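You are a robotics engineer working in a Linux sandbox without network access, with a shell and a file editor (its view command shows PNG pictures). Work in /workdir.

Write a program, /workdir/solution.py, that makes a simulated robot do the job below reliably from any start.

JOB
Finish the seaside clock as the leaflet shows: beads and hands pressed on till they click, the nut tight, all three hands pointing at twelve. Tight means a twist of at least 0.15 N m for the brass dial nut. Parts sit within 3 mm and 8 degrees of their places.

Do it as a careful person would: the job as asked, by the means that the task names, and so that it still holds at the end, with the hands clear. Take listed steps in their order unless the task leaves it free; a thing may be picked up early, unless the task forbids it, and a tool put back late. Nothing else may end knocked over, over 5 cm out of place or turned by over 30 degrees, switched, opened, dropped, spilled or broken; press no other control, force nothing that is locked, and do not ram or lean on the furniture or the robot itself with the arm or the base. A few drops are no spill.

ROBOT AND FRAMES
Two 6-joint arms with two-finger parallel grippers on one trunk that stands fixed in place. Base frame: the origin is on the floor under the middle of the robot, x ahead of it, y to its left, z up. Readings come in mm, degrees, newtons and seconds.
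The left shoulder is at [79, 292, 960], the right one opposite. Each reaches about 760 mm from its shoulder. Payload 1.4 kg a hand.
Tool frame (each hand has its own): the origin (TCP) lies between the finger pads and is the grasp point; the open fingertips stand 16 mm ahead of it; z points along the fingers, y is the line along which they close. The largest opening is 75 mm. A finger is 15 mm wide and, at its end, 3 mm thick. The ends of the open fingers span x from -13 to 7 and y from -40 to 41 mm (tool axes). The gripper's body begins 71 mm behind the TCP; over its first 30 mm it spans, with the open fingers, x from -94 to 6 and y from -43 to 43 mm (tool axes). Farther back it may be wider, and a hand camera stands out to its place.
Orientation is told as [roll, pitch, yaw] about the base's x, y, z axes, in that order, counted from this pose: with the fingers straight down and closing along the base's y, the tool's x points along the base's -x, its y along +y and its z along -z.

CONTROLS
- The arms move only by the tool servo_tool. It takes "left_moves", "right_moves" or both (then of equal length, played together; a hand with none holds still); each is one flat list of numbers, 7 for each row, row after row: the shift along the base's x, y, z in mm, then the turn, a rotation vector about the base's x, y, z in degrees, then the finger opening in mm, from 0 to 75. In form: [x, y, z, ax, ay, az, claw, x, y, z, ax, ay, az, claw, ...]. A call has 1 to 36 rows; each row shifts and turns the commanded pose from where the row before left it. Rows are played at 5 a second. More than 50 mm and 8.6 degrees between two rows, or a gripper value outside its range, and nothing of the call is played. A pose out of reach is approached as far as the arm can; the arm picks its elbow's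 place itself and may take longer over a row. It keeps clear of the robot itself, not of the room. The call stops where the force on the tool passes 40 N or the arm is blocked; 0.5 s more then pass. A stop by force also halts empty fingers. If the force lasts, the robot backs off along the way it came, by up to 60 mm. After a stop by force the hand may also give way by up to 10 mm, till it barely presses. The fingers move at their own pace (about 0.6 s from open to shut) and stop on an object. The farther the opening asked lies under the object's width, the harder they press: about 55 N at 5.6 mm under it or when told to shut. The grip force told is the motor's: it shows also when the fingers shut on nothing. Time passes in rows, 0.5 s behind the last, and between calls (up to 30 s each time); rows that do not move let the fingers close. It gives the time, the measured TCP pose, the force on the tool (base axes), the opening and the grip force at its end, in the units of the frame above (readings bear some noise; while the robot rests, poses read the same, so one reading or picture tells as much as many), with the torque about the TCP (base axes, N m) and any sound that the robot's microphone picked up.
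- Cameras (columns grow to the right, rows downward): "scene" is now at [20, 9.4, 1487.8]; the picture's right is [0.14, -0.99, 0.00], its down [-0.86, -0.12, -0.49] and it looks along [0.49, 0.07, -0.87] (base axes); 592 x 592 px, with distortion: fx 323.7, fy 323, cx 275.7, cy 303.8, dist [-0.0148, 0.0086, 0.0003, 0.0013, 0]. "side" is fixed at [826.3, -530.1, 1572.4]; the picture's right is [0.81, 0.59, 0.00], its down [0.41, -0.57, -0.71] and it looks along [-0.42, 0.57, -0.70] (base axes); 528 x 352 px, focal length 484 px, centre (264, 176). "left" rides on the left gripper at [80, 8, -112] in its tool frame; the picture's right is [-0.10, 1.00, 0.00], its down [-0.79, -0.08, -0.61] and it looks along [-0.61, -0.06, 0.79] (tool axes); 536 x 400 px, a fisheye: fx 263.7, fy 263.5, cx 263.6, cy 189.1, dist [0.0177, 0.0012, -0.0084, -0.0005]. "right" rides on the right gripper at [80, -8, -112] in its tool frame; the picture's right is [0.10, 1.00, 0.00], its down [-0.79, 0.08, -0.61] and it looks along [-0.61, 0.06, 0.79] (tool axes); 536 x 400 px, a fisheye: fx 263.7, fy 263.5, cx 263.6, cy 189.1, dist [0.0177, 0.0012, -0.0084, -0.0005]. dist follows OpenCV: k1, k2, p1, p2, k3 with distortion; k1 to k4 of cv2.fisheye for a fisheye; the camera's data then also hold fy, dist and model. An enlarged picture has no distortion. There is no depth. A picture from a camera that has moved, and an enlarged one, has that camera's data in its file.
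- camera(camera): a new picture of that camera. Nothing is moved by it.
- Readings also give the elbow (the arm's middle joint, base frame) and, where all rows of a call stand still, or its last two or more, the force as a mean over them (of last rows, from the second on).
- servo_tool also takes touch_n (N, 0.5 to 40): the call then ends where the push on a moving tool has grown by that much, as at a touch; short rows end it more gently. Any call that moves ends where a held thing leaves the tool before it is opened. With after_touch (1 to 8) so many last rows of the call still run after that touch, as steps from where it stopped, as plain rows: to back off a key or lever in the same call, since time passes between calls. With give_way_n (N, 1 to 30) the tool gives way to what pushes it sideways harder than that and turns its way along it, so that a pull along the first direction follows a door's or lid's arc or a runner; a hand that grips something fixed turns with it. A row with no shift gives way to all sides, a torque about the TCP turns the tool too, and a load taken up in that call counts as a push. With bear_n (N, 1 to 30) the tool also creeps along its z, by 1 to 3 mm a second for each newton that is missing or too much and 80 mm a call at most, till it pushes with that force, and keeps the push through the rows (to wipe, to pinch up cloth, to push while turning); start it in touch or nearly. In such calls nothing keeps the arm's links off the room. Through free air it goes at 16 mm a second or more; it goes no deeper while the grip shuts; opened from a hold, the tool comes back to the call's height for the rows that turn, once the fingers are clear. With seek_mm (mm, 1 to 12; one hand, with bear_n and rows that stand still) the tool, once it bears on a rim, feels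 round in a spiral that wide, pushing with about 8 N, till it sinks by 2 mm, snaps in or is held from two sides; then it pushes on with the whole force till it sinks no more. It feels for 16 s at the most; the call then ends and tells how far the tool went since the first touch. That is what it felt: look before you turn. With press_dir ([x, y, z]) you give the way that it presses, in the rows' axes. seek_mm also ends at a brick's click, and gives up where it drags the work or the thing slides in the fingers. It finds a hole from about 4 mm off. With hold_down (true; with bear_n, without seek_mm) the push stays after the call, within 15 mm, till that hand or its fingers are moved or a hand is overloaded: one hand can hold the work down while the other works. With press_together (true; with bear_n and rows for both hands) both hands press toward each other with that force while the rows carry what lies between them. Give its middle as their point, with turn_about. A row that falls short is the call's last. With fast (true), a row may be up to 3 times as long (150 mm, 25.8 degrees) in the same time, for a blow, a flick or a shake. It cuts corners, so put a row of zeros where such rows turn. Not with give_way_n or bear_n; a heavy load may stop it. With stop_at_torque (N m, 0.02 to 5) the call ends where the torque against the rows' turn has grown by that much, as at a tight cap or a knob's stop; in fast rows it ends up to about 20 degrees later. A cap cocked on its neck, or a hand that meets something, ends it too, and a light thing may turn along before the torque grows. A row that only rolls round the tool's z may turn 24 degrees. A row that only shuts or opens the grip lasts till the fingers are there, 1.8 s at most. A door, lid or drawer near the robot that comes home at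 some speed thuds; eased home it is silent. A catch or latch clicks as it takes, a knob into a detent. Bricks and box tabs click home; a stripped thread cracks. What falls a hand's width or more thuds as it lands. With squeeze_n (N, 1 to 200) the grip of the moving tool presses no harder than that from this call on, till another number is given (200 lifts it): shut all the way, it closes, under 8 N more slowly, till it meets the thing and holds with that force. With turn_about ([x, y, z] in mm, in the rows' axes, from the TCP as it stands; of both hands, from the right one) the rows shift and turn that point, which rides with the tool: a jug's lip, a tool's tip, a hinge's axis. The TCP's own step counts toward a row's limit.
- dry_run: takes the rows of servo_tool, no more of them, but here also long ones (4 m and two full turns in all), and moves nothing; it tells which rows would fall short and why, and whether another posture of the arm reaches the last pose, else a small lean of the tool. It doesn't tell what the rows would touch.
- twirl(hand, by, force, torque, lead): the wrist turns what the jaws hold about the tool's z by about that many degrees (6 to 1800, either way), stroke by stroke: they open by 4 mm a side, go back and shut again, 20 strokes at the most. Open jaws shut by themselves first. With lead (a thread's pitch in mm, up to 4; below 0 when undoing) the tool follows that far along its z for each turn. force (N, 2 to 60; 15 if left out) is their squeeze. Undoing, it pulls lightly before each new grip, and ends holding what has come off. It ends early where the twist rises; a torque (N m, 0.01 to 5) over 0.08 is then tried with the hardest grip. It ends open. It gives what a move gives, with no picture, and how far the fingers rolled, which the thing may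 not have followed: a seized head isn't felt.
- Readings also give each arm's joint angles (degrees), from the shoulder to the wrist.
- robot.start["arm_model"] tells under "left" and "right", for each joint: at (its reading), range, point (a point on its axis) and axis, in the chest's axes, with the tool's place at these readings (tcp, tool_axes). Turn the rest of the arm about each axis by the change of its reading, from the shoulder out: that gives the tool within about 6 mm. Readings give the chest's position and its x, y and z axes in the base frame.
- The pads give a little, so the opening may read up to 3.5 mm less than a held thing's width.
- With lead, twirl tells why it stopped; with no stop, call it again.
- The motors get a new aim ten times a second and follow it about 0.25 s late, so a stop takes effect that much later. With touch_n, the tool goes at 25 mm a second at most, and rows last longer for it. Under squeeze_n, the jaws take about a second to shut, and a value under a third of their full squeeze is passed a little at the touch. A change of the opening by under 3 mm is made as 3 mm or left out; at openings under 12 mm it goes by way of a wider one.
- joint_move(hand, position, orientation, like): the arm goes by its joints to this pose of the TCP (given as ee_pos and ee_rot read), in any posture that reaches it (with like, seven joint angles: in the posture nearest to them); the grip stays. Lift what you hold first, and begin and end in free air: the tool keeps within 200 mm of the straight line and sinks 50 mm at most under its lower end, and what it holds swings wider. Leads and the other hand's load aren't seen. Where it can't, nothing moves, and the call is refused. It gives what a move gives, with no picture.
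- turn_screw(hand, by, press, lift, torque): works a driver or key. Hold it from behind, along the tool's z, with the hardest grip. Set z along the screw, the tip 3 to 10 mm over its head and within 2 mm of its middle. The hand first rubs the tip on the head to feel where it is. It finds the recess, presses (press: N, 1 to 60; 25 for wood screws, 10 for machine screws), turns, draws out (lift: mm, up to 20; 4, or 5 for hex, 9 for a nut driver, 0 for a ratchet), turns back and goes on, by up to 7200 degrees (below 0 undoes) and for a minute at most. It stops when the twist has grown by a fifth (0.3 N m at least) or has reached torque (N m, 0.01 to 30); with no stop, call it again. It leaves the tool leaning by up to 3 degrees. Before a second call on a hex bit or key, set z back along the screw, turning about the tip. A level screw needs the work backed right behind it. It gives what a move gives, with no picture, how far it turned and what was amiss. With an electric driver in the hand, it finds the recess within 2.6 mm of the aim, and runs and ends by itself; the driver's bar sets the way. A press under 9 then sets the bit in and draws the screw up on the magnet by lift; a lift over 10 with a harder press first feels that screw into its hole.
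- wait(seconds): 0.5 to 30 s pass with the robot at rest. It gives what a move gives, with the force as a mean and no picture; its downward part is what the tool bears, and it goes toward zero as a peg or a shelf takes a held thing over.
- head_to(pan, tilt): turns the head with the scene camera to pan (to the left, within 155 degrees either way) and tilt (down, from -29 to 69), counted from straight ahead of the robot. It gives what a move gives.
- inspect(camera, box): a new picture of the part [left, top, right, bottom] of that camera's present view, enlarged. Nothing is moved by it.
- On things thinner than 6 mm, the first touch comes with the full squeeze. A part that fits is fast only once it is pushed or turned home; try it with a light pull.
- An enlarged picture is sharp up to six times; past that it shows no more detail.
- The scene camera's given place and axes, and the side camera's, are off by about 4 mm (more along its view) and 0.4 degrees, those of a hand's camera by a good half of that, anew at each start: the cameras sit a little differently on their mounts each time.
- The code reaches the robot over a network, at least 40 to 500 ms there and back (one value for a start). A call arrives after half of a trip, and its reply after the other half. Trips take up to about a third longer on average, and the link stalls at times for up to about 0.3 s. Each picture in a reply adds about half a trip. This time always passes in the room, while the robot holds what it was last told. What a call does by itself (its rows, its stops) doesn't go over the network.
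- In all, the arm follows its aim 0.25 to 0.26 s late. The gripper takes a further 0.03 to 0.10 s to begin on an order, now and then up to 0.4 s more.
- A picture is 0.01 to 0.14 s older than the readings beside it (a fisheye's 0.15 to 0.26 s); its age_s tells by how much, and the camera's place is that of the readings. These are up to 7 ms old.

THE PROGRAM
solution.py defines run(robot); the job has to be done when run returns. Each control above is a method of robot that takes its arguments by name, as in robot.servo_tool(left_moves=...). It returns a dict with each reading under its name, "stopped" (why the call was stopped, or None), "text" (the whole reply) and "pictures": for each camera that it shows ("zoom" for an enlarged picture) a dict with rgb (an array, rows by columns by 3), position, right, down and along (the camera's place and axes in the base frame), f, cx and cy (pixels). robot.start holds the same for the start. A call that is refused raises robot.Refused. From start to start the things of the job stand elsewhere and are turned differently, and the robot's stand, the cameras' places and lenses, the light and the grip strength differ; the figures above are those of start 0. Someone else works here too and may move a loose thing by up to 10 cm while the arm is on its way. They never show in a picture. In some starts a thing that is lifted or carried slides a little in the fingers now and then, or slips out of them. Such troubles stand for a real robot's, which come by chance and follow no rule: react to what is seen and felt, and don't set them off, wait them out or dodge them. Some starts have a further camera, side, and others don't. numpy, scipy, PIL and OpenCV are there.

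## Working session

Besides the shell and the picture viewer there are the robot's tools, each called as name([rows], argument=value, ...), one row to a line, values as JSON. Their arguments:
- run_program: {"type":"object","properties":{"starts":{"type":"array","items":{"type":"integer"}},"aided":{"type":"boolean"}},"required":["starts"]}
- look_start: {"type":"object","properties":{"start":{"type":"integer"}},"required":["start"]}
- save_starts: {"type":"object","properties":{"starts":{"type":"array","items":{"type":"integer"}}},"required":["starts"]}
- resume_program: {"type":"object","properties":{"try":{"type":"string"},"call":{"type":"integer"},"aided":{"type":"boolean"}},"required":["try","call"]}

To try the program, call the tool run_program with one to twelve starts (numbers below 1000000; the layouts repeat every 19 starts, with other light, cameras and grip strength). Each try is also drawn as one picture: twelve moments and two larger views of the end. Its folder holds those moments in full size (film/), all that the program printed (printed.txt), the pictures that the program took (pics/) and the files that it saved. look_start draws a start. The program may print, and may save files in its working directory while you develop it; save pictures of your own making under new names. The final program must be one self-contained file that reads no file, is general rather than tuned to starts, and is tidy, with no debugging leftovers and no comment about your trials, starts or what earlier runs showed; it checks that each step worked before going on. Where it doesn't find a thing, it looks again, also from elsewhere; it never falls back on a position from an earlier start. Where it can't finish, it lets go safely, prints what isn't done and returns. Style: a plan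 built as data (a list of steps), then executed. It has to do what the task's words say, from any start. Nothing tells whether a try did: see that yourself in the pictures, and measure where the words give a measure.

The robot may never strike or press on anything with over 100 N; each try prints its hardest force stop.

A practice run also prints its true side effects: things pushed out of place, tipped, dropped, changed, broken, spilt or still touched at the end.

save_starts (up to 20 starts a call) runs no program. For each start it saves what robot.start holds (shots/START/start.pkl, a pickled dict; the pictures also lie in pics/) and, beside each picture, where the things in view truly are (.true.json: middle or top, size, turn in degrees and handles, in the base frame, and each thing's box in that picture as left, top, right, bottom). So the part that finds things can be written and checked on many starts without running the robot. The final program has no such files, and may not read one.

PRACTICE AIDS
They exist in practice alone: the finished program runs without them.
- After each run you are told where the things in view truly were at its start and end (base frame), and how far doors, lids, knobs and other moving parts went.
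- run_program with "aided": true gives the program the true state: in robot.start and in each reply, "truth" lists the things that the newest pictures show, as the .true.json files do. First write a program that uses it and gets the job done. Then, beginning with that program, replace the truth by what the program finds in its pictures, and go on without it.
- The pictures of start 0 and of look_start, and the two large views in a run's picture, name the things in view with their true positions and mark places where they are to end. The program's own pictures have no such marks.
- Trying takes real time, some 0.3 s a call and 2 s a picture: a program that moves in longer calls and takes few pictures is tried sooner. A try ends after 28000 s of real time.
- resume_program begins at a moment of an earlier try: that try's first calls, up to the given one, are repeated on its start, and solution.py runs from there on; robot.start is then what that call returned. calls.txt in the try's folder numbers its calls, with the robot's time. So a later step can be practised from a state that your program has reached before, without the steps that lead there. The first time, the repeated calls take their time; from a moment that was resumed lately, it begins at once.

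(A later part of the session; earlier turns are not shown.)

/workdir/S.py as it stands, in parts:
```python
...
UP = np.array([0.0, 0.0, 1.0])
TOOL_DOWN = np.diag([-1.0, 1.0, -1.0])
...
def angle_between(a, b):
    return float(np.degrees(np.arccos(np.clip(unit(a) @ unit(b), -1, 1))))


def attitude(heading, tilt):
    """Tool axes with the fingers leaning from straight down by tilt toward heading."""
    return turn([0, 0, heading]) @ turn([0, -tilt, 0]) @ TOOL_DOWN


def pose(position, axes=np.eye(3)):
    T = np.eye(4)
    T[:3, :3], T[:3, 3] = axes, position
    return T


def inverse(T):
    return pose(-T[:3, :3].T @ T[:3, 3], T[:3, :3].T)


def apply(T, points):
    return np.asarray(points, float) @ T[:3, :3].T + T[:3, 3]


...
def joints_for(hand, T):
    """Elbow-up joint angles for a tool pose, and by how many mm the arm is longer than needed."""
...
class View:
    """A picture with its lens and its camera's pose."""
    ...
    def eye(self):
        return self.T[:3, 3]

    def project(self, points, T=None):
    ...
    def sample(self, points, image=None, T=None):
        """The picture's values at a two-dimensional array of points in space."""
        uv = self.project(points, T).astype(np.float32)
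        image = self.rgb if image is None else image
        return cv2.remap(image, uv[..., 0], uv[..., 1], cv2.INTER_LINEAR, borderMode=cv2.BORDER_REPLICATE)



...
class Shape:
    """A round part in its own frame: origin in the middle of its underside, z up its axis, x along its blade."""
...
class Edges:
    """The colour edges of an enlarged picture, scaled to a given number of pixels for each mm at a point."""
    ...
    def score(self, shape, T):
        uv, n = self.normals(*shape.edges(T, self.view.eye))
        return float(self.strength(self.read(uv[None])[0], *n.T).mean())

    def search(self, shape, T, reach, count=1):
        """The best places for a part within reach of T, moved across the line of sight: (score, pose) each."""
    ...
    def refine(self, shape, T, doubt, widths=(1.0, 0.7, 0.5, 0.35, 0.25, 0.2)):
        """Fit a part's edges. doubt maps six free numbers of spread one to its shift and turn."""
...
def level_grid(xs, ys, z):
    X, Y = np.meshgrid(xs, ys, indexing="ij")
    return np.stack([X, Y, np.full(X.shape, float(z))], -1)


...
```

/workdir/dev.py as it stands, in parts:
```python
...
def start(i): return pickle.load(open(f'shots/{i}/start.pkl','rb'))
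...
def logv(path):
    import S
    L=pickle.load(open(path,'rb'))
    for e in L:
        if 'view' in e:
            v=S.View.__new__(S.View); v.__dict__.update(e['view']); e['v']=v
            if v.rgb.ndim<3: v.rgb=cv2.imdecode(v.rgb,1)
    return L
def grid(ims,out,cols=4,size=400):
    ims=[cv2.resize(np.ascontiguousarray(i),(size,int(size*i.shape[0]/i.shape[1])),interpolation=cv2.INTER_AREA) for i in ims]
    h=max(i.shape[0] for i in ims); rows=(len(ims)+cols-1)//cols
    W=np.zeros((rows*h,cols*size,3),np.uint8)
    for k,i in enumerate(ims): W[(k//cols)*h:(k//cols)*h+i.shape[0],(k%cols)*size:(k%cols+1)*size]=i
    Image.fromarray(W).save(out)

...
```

View /workdir/pics/a.png

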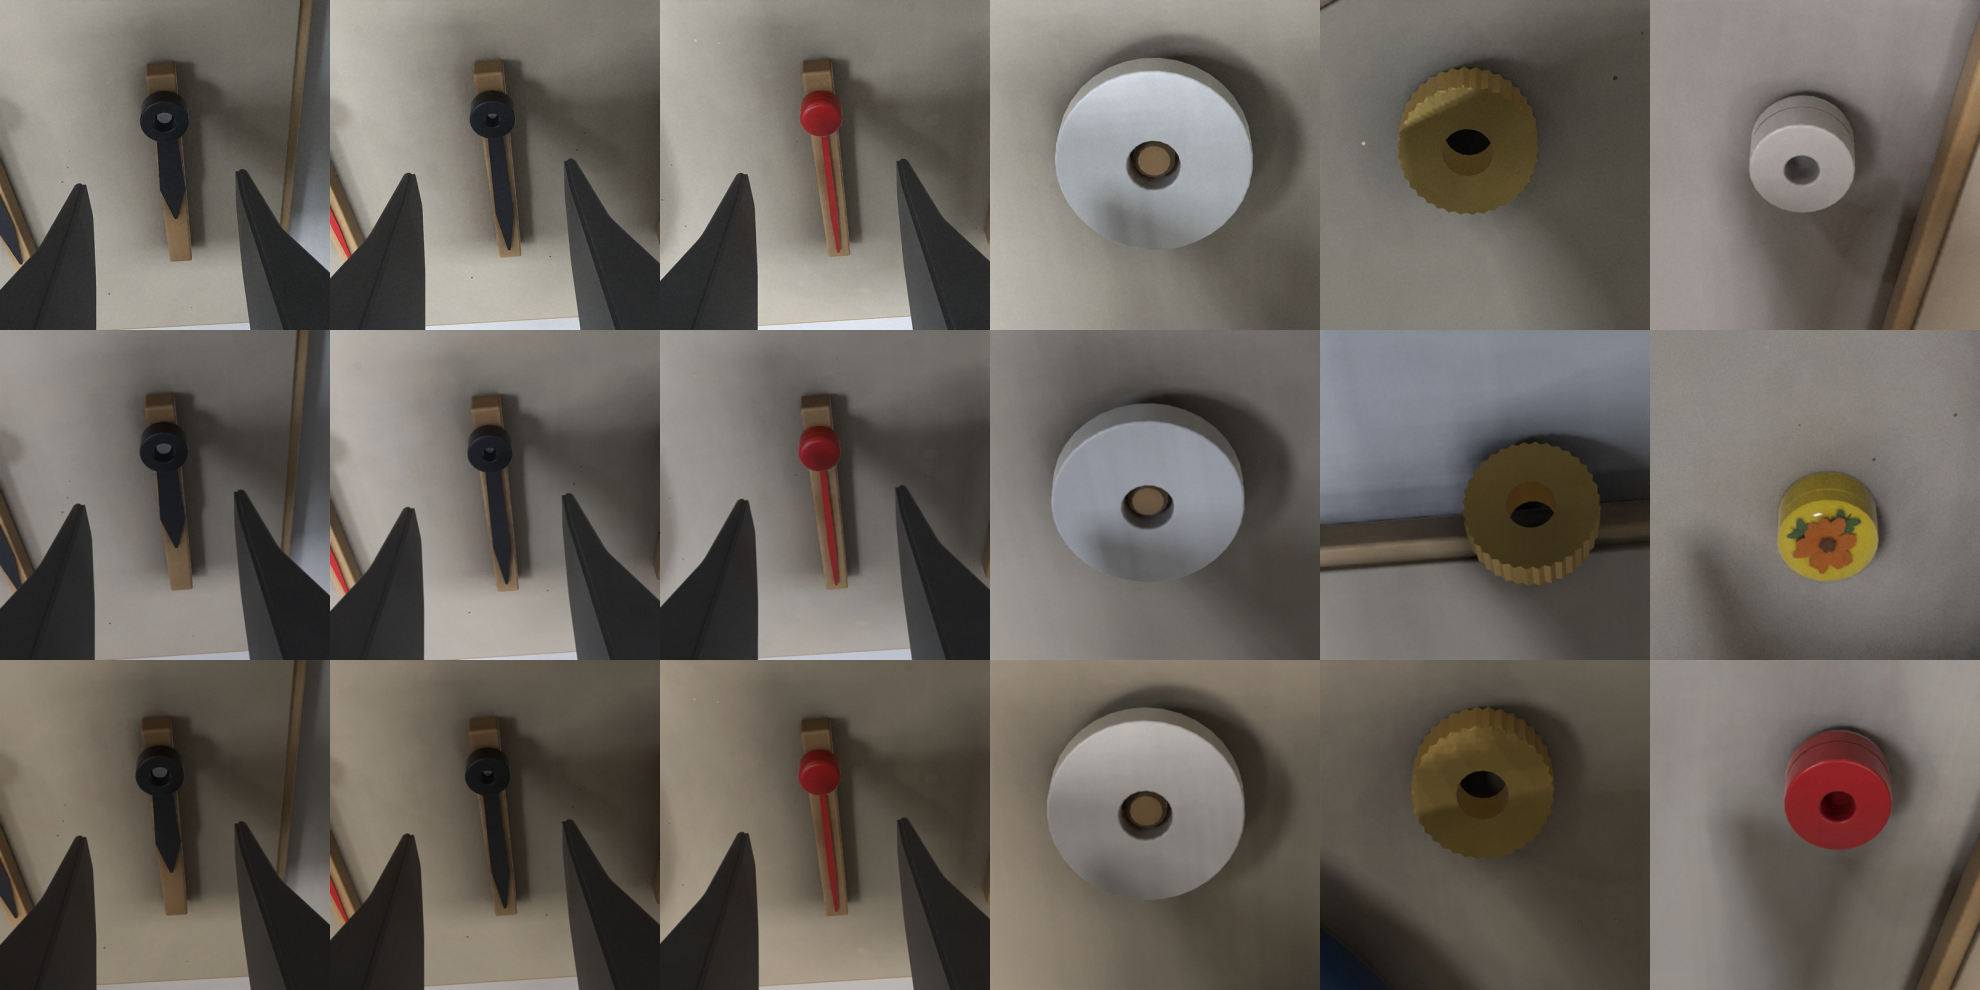

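```bash
cd /workdir && python - <<'EOF'
from dev import *
from S import *
np.set_printoptions(suppress=True,linewidth=200,precision=2)
sh={'hour':Shape(7.5,6,3.5),'minute':Shape(7,6,2.5),'second':Shape(6.5,6,1.5,False,chamfer=1.2),'collar':Shape(17.3,6,4.7)}
rows=[]
for s in (19,22,24,31,37):
    L=logv(f'runs/014_start{s}/log.pkl'); DT=[e for e in L if e['tag']=='dial'][0]['T']
    for e in L:
        if e['tag'] in sh:
            v=e['v']; m=sh[e['tag']]; T=pose(e['P'],DT[:3,:3])
            sc,T1=Edges(v,e['P'],3).search(m,T,10)[0]; E=Edges(v,e['P'],8); T2=E.refine(m,T1,np.diag([5,5,5,.1,.1,.01]))
            P=v.eye+(T2[:3,3]-v.eye)*(759-v.eye[2])/(T2[2,3]-v.eye[2])
            print(s,e['tag'],round(E.score(m,T2),2),apply(inverse(DT),T2[:3,3]),apply(inverse(DT),P))
            if s==19 and e['tag']!='collar':
                g=apply(pose(P,DT[:3,:3]),level_grid(np.arange(-30,90,.1),np.arange(-10,10,.1),1.0))
                im=np.ascontiguousarray(v.sample(g).transpose(1,0,2)); im=(255*(im/255)**.6).astype(np.uint8)
                for x in range(0,1200,100): cv2.line(im,(x,0),(x,30),(0,255,0)); cv2.putText(im,str(x//10-30),(x+2,25),0,.5,(0,255,0))
                for y in (50,100,150): cv2.line(im,(1150,y),(1200,y),(0,255,0))
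                rows.append(im); last=e
v=last['v']; Z,Y=np.meshgrid(np.arange(20,-40,-.05),np.arange(15,50,.1)); g=apply(last['tool'],np.stack([0*Z+6,Y,Z],-1)); im=v.sample(g); im=(255*(im/255)**.6).astype(np.uint8)
for x in range(0,1200,200): cv2.line(im,(x,0),(x,30),(0,255,0)); cv2.putText(im,str(20-x//20),(x+2,25),0,.5,(0,255,0))
for y in range(50,350,50): cv2.line(im,(0,y),(1200,y),(0,155,0)); cv2.putText(im,str(y//10-5),(2,y),0,.5,(0,255,0))
Image.fromarray(np.vstack(rows+[im])).save('pics/a.png')
EOF
```

```text
19 hour 0.76 [ -7.92 297.24 -17.11] [ -9.72 297.37 -14.4 ]
19 minute 0.73 [ -8.25 232.03 -18.12] [-10.78 232.25 -14.4 ]
19 second 0.65 [-11.07 166.72 -13.17] [-10.24 166.64 -14.4 ]
19 collar 0.91 [-105.17  272.78  -18.58] [-107.18  272.38  -14.4 ]
22 hour 0.78 [ -6.78 296.91 -18.15] [ -9.35 297.12 -14.4 ]
22 minute 0.77 [ -6.55 230.78 -18.47] [ -9.32 231.02 -14.4 ]
22 second 0.71 [-10.07 166.01 -12.84] [ -8.98 165.91 -14.4 ]
22 collar 0.93 [-102.12  272.47  -18.81] [-105.06  271.81  -14.4 ]
24 hour 0.74 [-10.15 298.27 -19.21] [-13.33 298.47 -14.4 ]
24 minute 0.74 [ -9.59 232.27 -19.21] [-13.   232.47 -14.4 ]
24 second 0.68 [-12.83 167.62 -12.89] [-11.58 167.55 -14.4 ]
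24 collar 0.88 [-104.61  271.42  -19.88] [-108.04  272.48  -14.4 ]
31 hour 0.75 [ -9.25 295.97 -18.35] [-11.88 296.18 -14.4 ]
31 minute 0.78 [ -9.13 230.34 -18.61] [-11.96 230.59 -14.4 ]
31 second 0.69 [-11.86 166.25 -12.64] [-10.67 166.15 -14.4 ]
31 collar 0.91 [-106.19  271.23  -18.95] [-108.31  270.56  -14.4 ]
37 hour 0.74 [ -8.35 297.01 -17.88] [-10.73 297.17 -14.4 ]
37 minute 0.67 [ -7.88 231.3  -18.39] [-10.61 231.51 -14.4 ]
37 second 0.59 [-11.35 165.85 -12.3 ] [ -9.91 165.7  -14.4 ]
37 collar 0.92 [-102.96  271.5   -18.7 ] [-105.94  271.55  -14.4 ]
```

View /workdir/pics/a.png

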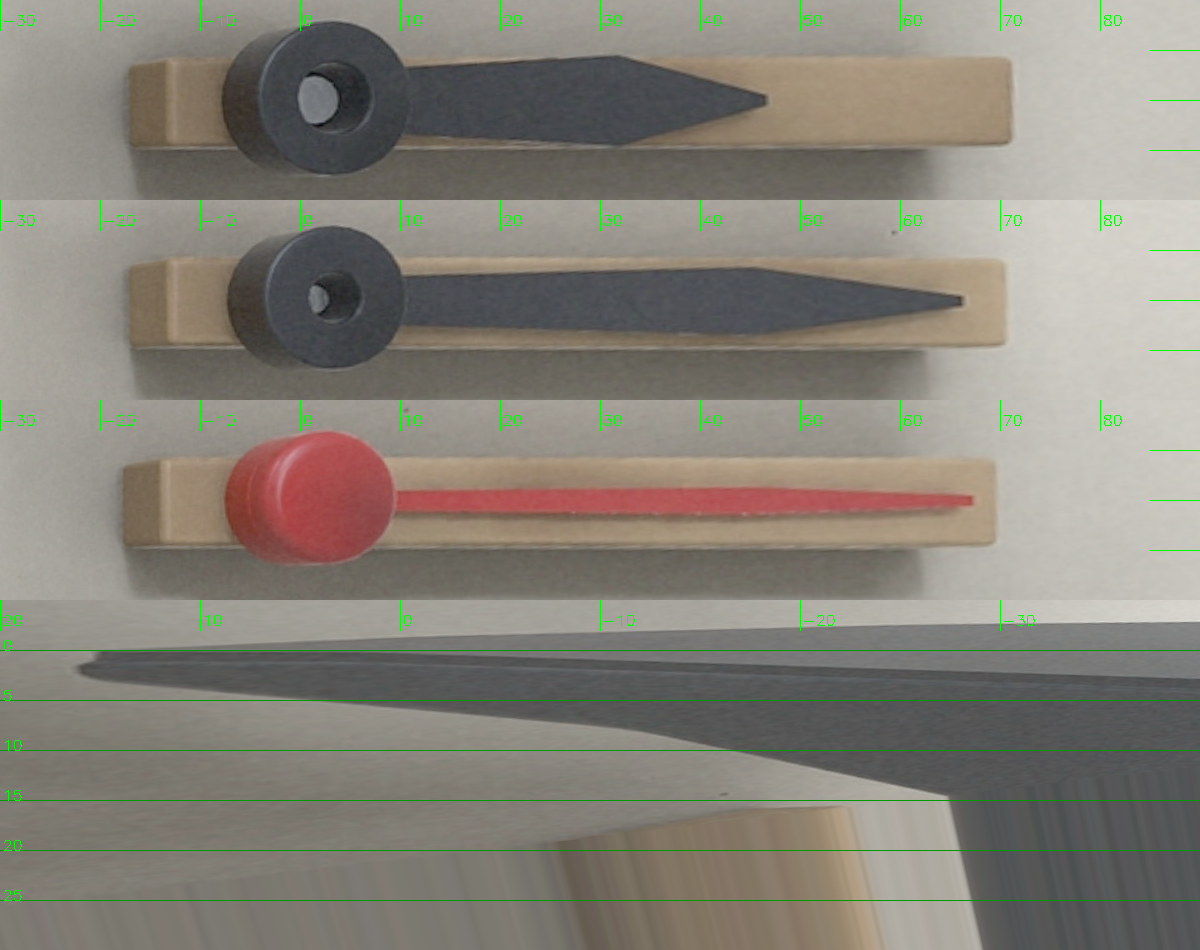

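```bash
cd /workdir && cat > t1.py <<'EOF'
from dev import *
from S import *
import itertools
np.set_printoptions(suppress=True,linewidth=200,precision=2)
data={}
for s in (19,22,24,31,37):
    L=logv(f'runs/014_start{s}/log.pkl'); DT=[e for e in L if e['tag']=='dial'][0]['T']
    for e in L:
        if 'P' not in e: continue
        n=e['tag']; P=e['P'].copy()
        if n.endswith('bead 0'): n='bead'; P[2]=751 if P[2]>748 else 740
        elif 'nut' in n:
            if s==22: continue
            n='nut'; P[2]=751
        elif n=='collar': P[2]=758
        elif 'bead' in n: continue
        data.setdefault(n,[]).append((e['v'],P,Edges(e['v'],P,3),Edges(e['v'],P,8)))
def ev(n,m,free=False):
    out=[]
    for v,P,E3,E8 in data[n]:
        T=E3.search(m,pose(P),12)[0][1]; T[:3,3]=v.eye+(T[:3,3]-v.eye)*(P[2]-v.eye[2])/(T[2,3]-v.eye[2])
        T=E8.refine(m,T,np.diag([5,5,10,10,10,.01] if free else [5,5,.02,.02,.02,.01]))
        out.append([E8.score(m,T),T[2,3]-P[2],angle_between(T[:3,2],UP),E3.score(m,T)])
    out=np.array(out); return out[out[:,3]>.35]
for n,mk,rs,hs,cs in (('hour',lambda r,h,c:Shape(r,h,3.5,chamfer=c),(7.3,7.4,7.5),(5.5,6),(0,.4)),('minute',lambda r,h,c:Shape(r,h,2.5,chamfer=c),(6.8,6.9,7),(5.5,6),(0,.4)),
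   ('second',lambda r,h,c:Shape(r,h,1.7,False,chamfer=c),(6.4,6.5),(5,6,7),(0,.8)),('collar',lambda r,h,c:Shape(r,h,4.7,chamfer=c),(16.9,17,17.1),(5.5,6),(0,)),('nut',lambda r,h,c:Shape(r,h,4.3,chamfer=c),(11.6,11.8,12),(7.5,8),(0,)),
   ('bead',lambda r,h,c:Shape(r,h,3,False,seam=5.4,chamfer=c),(8.7,8.8,8.9,9),(8.5,9),(0,))):
    for r,h,c in itertools.product(rs,hs,cs):
        m=mk(r,h,c); a=ev(n,m); b=ev(n,m,True); print(n,r,h,c,'score %.2f'%a[:,0].mean(),'free: %.2f dz %.1f+-%.1f tilt %.1f s3 %.2f'%(b[:,0].mean(),b[:,1].mean(),b[:,1].std(),b[:,2].mean(),b[:,3].mean()))
EOF
python t1.py
```

```text
hour 7.3 5.5 0 score 0.76 free: 0.76 dz 1.4+-0.7 tilt 1.2 s3 0.71
hour 7.3 5.5 0.4 score 0.65 free: 0.72 dz 3.7+-0.7 tilt 0.9 s3 0.70
hour 7.3 6 0 score 0.75 free: 0.75 dz -0.6+-0.7 tilt 0.8 s3 0.72
hour 7.3 6 0.4 score 0.69 free: 0.70 dz 1.8+-0.7 tilt 1.5 s3 0.70
hour 7.4 5.5 0 score 0.75 free: 0.76 dz -0.2+-0.7 tilt 1.3 s3 0.71
hour 7.4 5.5 0.4 score 0.70 free: 0.72 dz 2.1+-0.7 tilt 1.0 s3 0.70
hour 7.4 6 0 score 0.73 free: 0.75 dz -2.2+-0.7 tilt 0.7 s3 0.72
hour 7.4 6 0.4 score 0.71 free: 0.71 dz 0.1+-0.7 tilt 1.4 s3 0.70
hour 7.5 5.5 0 score 0.72 free: 0.75 dz -1.9+-0.7 tilt 1.4 s3 0.70
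hour 7.5 5.5 0.4 score 0.70 free: 0.72 dz 0.5+-0.7 tilt 1.1 s3 0.69
hour 7.5 6 0 score 0.69 free: 0.74 dz -3.8+-0.7 tilt 0.7 s3 0.71
hour 7.5 6 0.4 score 0.69 free: 0.71 dz -1.5+-0.7 tilt 1.3 s3 0.70Traceback (most recent call last):
  File "/workdir/t1.py", line 29, in <module>
    m=mk(r,h,c); a=ev(n,m); b=ev(n,m,True); print(n,r,h,c,'score %.2f'%a[:,0].mean(),'free: %.2f dz %.1f+-%.1f tilt %.1f s3 %.2f'%(b[:,0].mean(),b[:,1].mean(),b[:,1].std(),b[:,2].mean(),b[:,3].mean()))
                   ~~^^^^^
  File "/workdir/t1.py", line 20, in ev
    for v,P,E3,E8 in data[n]:
                     ~~~~^^^
KeyError: 'minute'
```

```bash
cd /workdir && sed -i "s/elif 'nut' in n/elif 'brass' in n/; s/(7.3,7.4,7.5),(5.5,6),(0,.4)/(7.3,),(5.8,),(0,)/; s/(6.8,6.9,7),(5.5,6),(0,.4)/(6.75,6.85),(5.8,),(0,)/; s/(6.4,6.5),(5,6,7),(0,.8)/(6.35,6.45),(5,5.6,6.2),(0,)/" t1.py && python t1.py
```

```text
hour 7.3 5.8 0 score 0.76 free: 0.76 dz 0.2+-0.7 tilt 0.8 s3 0.72
minute 6.75 5.8 0 score 0.77 free: 0.76 dz 0.9+-0.4 tilt 1.0 s3 0.75
minute 6.85 5.8 0 score 0.76 free: 0.76 dz -0.8+-0.4 tilt 1.0 s3 0.74
second 6.35 5 0 score 0.76 free: 0.79 dz 3.2+-0.4 tilt 3.7 s3 0.79
second 6.35 5.6 0 score 0.82 free: 0.81 dz 0.8+-0.6 tilt 3.6 s3 0.81
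second 6.35 6.2 0 score 0.79 free: 0.80 dz -1.8+-0.5 tilt 3.7 s3 0.81
second 6.45 5 0 score 0.77 free: 0.78 dz 1.4+-0.3 tilt 3.7 s3 0.79
second 6.45 5.6 0 score 0.79 free: 0.81 dz -1.0+-0.5 tilt 3.6 s3 0.81
second 6.45 6.2 0 score 0.74 free: 0.81 dz -3.6+-0.5 tilt 3.5 s3 0.81
collar 16.9 5.5 0 score 0.90 free: 0.91 dz 0.9+-0.5 tilt 1.0 s3 0.92
collar 16.9 6 0 score 0.90 free: 0.91 dz -0.1+-0.5 tilt 0.8 s3 0.92
collar 17 5.5 0 score 0.90 free: 0.91 dz 0.1+-0.5 tilt 1.0 s3 0.92
collar 17 6 0 score 0.85 free: 0.91 dz -0.9+-0.5 tilt 0.8 s3 0.92
collar 17.1 5.5 0 score 0.86 free: 0.91 dz -0.7+-0.5 tilt 1.0 s3 0.92
collar 17.1 6 0 score 0.78 free: 0.91 dz -1.8+-0.5 tilt 0.8 s3 0.92
nut 11.6 7.5 0 score 0.29 free: 0.41 dz 2.8+-3.8 tilt 2.7 s3 0.60
nut 11.6 8 0 score 0.35 free: 0.47 dz 4.1+-0.2 tilt 2.0 s3 0.67
nut 11.8 7.5 0 score 0.40 free: 0.46 dz 3.0+-0.3 tilt 2.4 s3 0.66
nut 11.8 8 0 score 0.40 free: 0.47 dz 2.0+-0.2 tilt 2.0 s3 0.67
nut 12 7.5 0 score 0.40 free: 0.46 dz 0.8+-0.4 tilt 2.3 s3 0.66
nut 12 8 0 score 0.41 free: 0.46 dz -0.1+-0.4 tilt 2.0 s3 0.66
bead 8.7 8.5 0 score 0.73 free: 0.81 dz 3.3+-1.5 tilt 1.0 s3 0.82
bead 8.7 9 0 score 0.74 free: 0.82 dz 1.9+-1.5 tilt 1.6 s3 0.83
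bead 8.8 8.5 0 score 0.77 free: 0.82 dz 2.0+-1.5 tilt 1.0 s3 0.82
bead 8.8 9 0 score 0.78 free: 0.82 dz 0.6+-1.5 tilt 1.5 s3 0.83
bead 8.9 8.5 0 score 0.78 free: 0.82 dz 0.7+-1.5 tilt 1.0 s3 0.82
bead 8.9 9 0 score 0.78 free: 0.82 dz -0.7+-1.5 tilt 1.3 s3 0.83
bead 9 8.5 0 score 0.78 free: 0.82 dz -0.7+-1.5 tilt 1.0 s3 0.82
bead 9 9 0 score 0.78 free: 0.82 dz -2.0+-1.5 tilt 1.2 s3 0.83
```

```bash
cd /workdir && python - <<'EOF'
from dev import *
from S import *
ims=[]
box=lambda a,b:[(p,q) for p in __import__('itertools').product(*zip(a,b)) for q in __import__('itertools').product(*zip(a,b)) if sum(x!=y for x,y in zip(p,q))==1]
def draw(v,T):
    c=v.project(apply(T,[0,0,-70])); r=int(v.f[0]*150/np.linalg.norm(T[:3,3]-v.eye)*1.2); k=500/(2*r)
    im=cv2.resize(cv2.getRectSubPix(v.rgb,(2*r,2*r),tuple(map(float,c))),(500,500),interpolation=cv2.INTER_CUBIC); im=(255*(im/255)**.6).astype(np.uint8)
    for p,q in box((60,-25,-135),(105,25,-95))+box((-94,-43,-101),(6,43,-71)):
        u=(v.project(apply(T,[p,q]))-c)*k+250; cv2.line(im,tuple(u[0].astype(int).tolist()),tuple(u[1].astype(int).tolist()),(0,255,0),1,cv2.LINE_AA)
    ims.append(im)
def tool(r,h): return pose(r[h+'_ee_pos'],Rotation.from_euler('xyz',r[h+'_ee_rot'],degrees=True).as_matrix()@TOOL_DOWN)
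r=start(0); draw(View(r['pictures']['side']),tool(r,'left')); draw(View(r['pictures']['side']),tool(r,'right'))
L=logv('runs/014_start24/log.pkl'); draw(L[0]['v'],L[0]['tool'])
grid(ims,'pics/a.png',3,500)
EOF
```

```text
(no output)
```

View /workdir/pics/a.png

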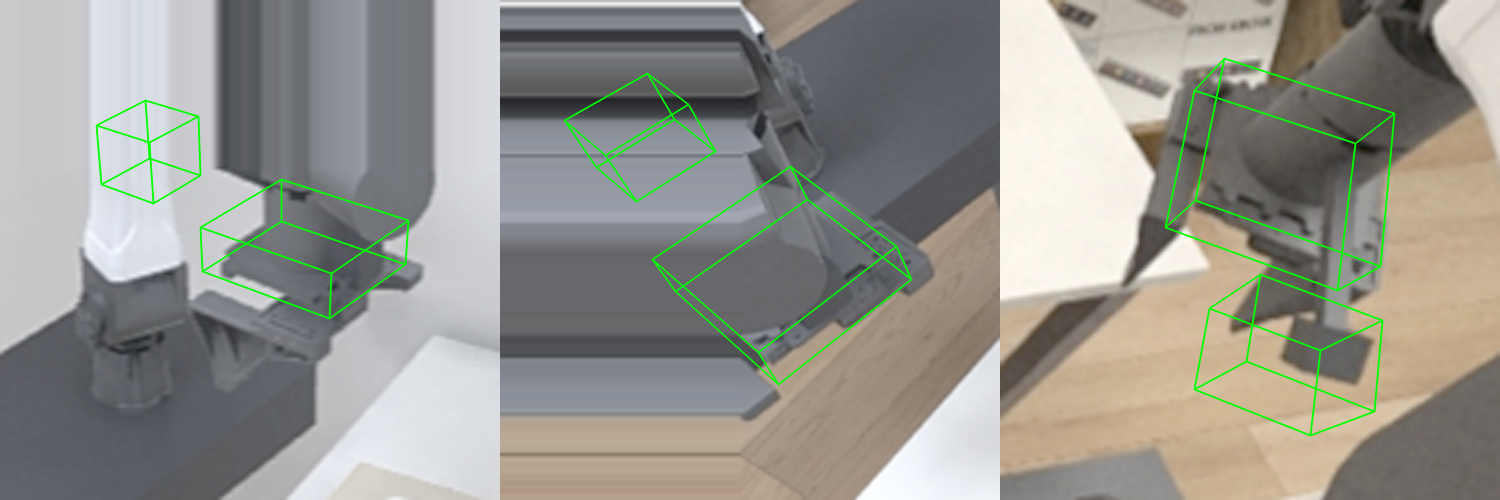

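```bash
cd /workdir && python - <<'EOF'
from dev import *
from S import *
r=start(0); ims=[]
for cam,c,rad in (('side',[130,430,880],60),('scene',[130,430,880],60),('scene',[130,-430,880],60)):
    v=View(r['pictures'][cam]); u0=v.project(np.array(c,float)); k=500/(2*rad)
    im=cv2.resize(cv2.getRectSubPix(v.rgb,(2*rad,2*rad),tuple(map(float,u0))),(500,500),interpolation=cv2.INTER_CUBIC); im=(255*(im/255)**.6).astype(np.uint8)
    for x,z,col in ((130,893,(0,255,0)),(140,870,(255,0,0))):
        u=(v.project(np.c_[np.full(41,x),np.linspace(-500,500,41),np.full(41,z)])-u0)*k+250
        for p in u: cv2.circle(im,tuple(p.astype(int).tolist()),2,col,-1)
    ims.append(im)
grid(ims,'pics/a.png',3,500)
for P,h,t in (((320,-300,770),0,30),((210,-300,770),0,0),((218,-272,760),90,0),((218,-272,760),-90,0),((218,-272,790),10,0),((203,26,790),66,10)): print(P,joints_for('right',pose(P,attitude(h,t))))
EOF
```

```text
(320, -300, 770) (array([  0.        ,   8.03769489, 157.04642699, -15.08412188,
         0.        ,   0.        ]), np.float64(353.27278189230026))
(210, -300, 770) (array([  0.        ,   7.86290444, 152.76121082,  19.37588474,
         0.        ,   0.        ]), np.float64(335.11544993035295))
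(218, -272, 760) (array([ 24.49857419,   7.21507764, 158.01562042,  14.76930195,
         0.        ,  65.50142581]), np.float64(357.4104394347106))
(218, -272, 760) (array([ -5.78239232,   4.49971368, 161.34421607,  14.15607026,
         0.        , -84.21760768]), np.float64(371.7001173541029))
(218, -272, 790) (array([ 1.00387288e+01,  4.73973540e+00,  1.48869400e+02,  2.63908650e+01,
        0.00000000e+00, -3.87288176e-02]), np.float64(318.8361827748432))
(203, 26, 790) (array([ 6.63030230e+01,  3.10560582e+01,  1.09723891e+02,  2.92201876e+01,
       -5.26191460e-02, -2.98419439e-01]), np.float64(170.5740730250876))
```

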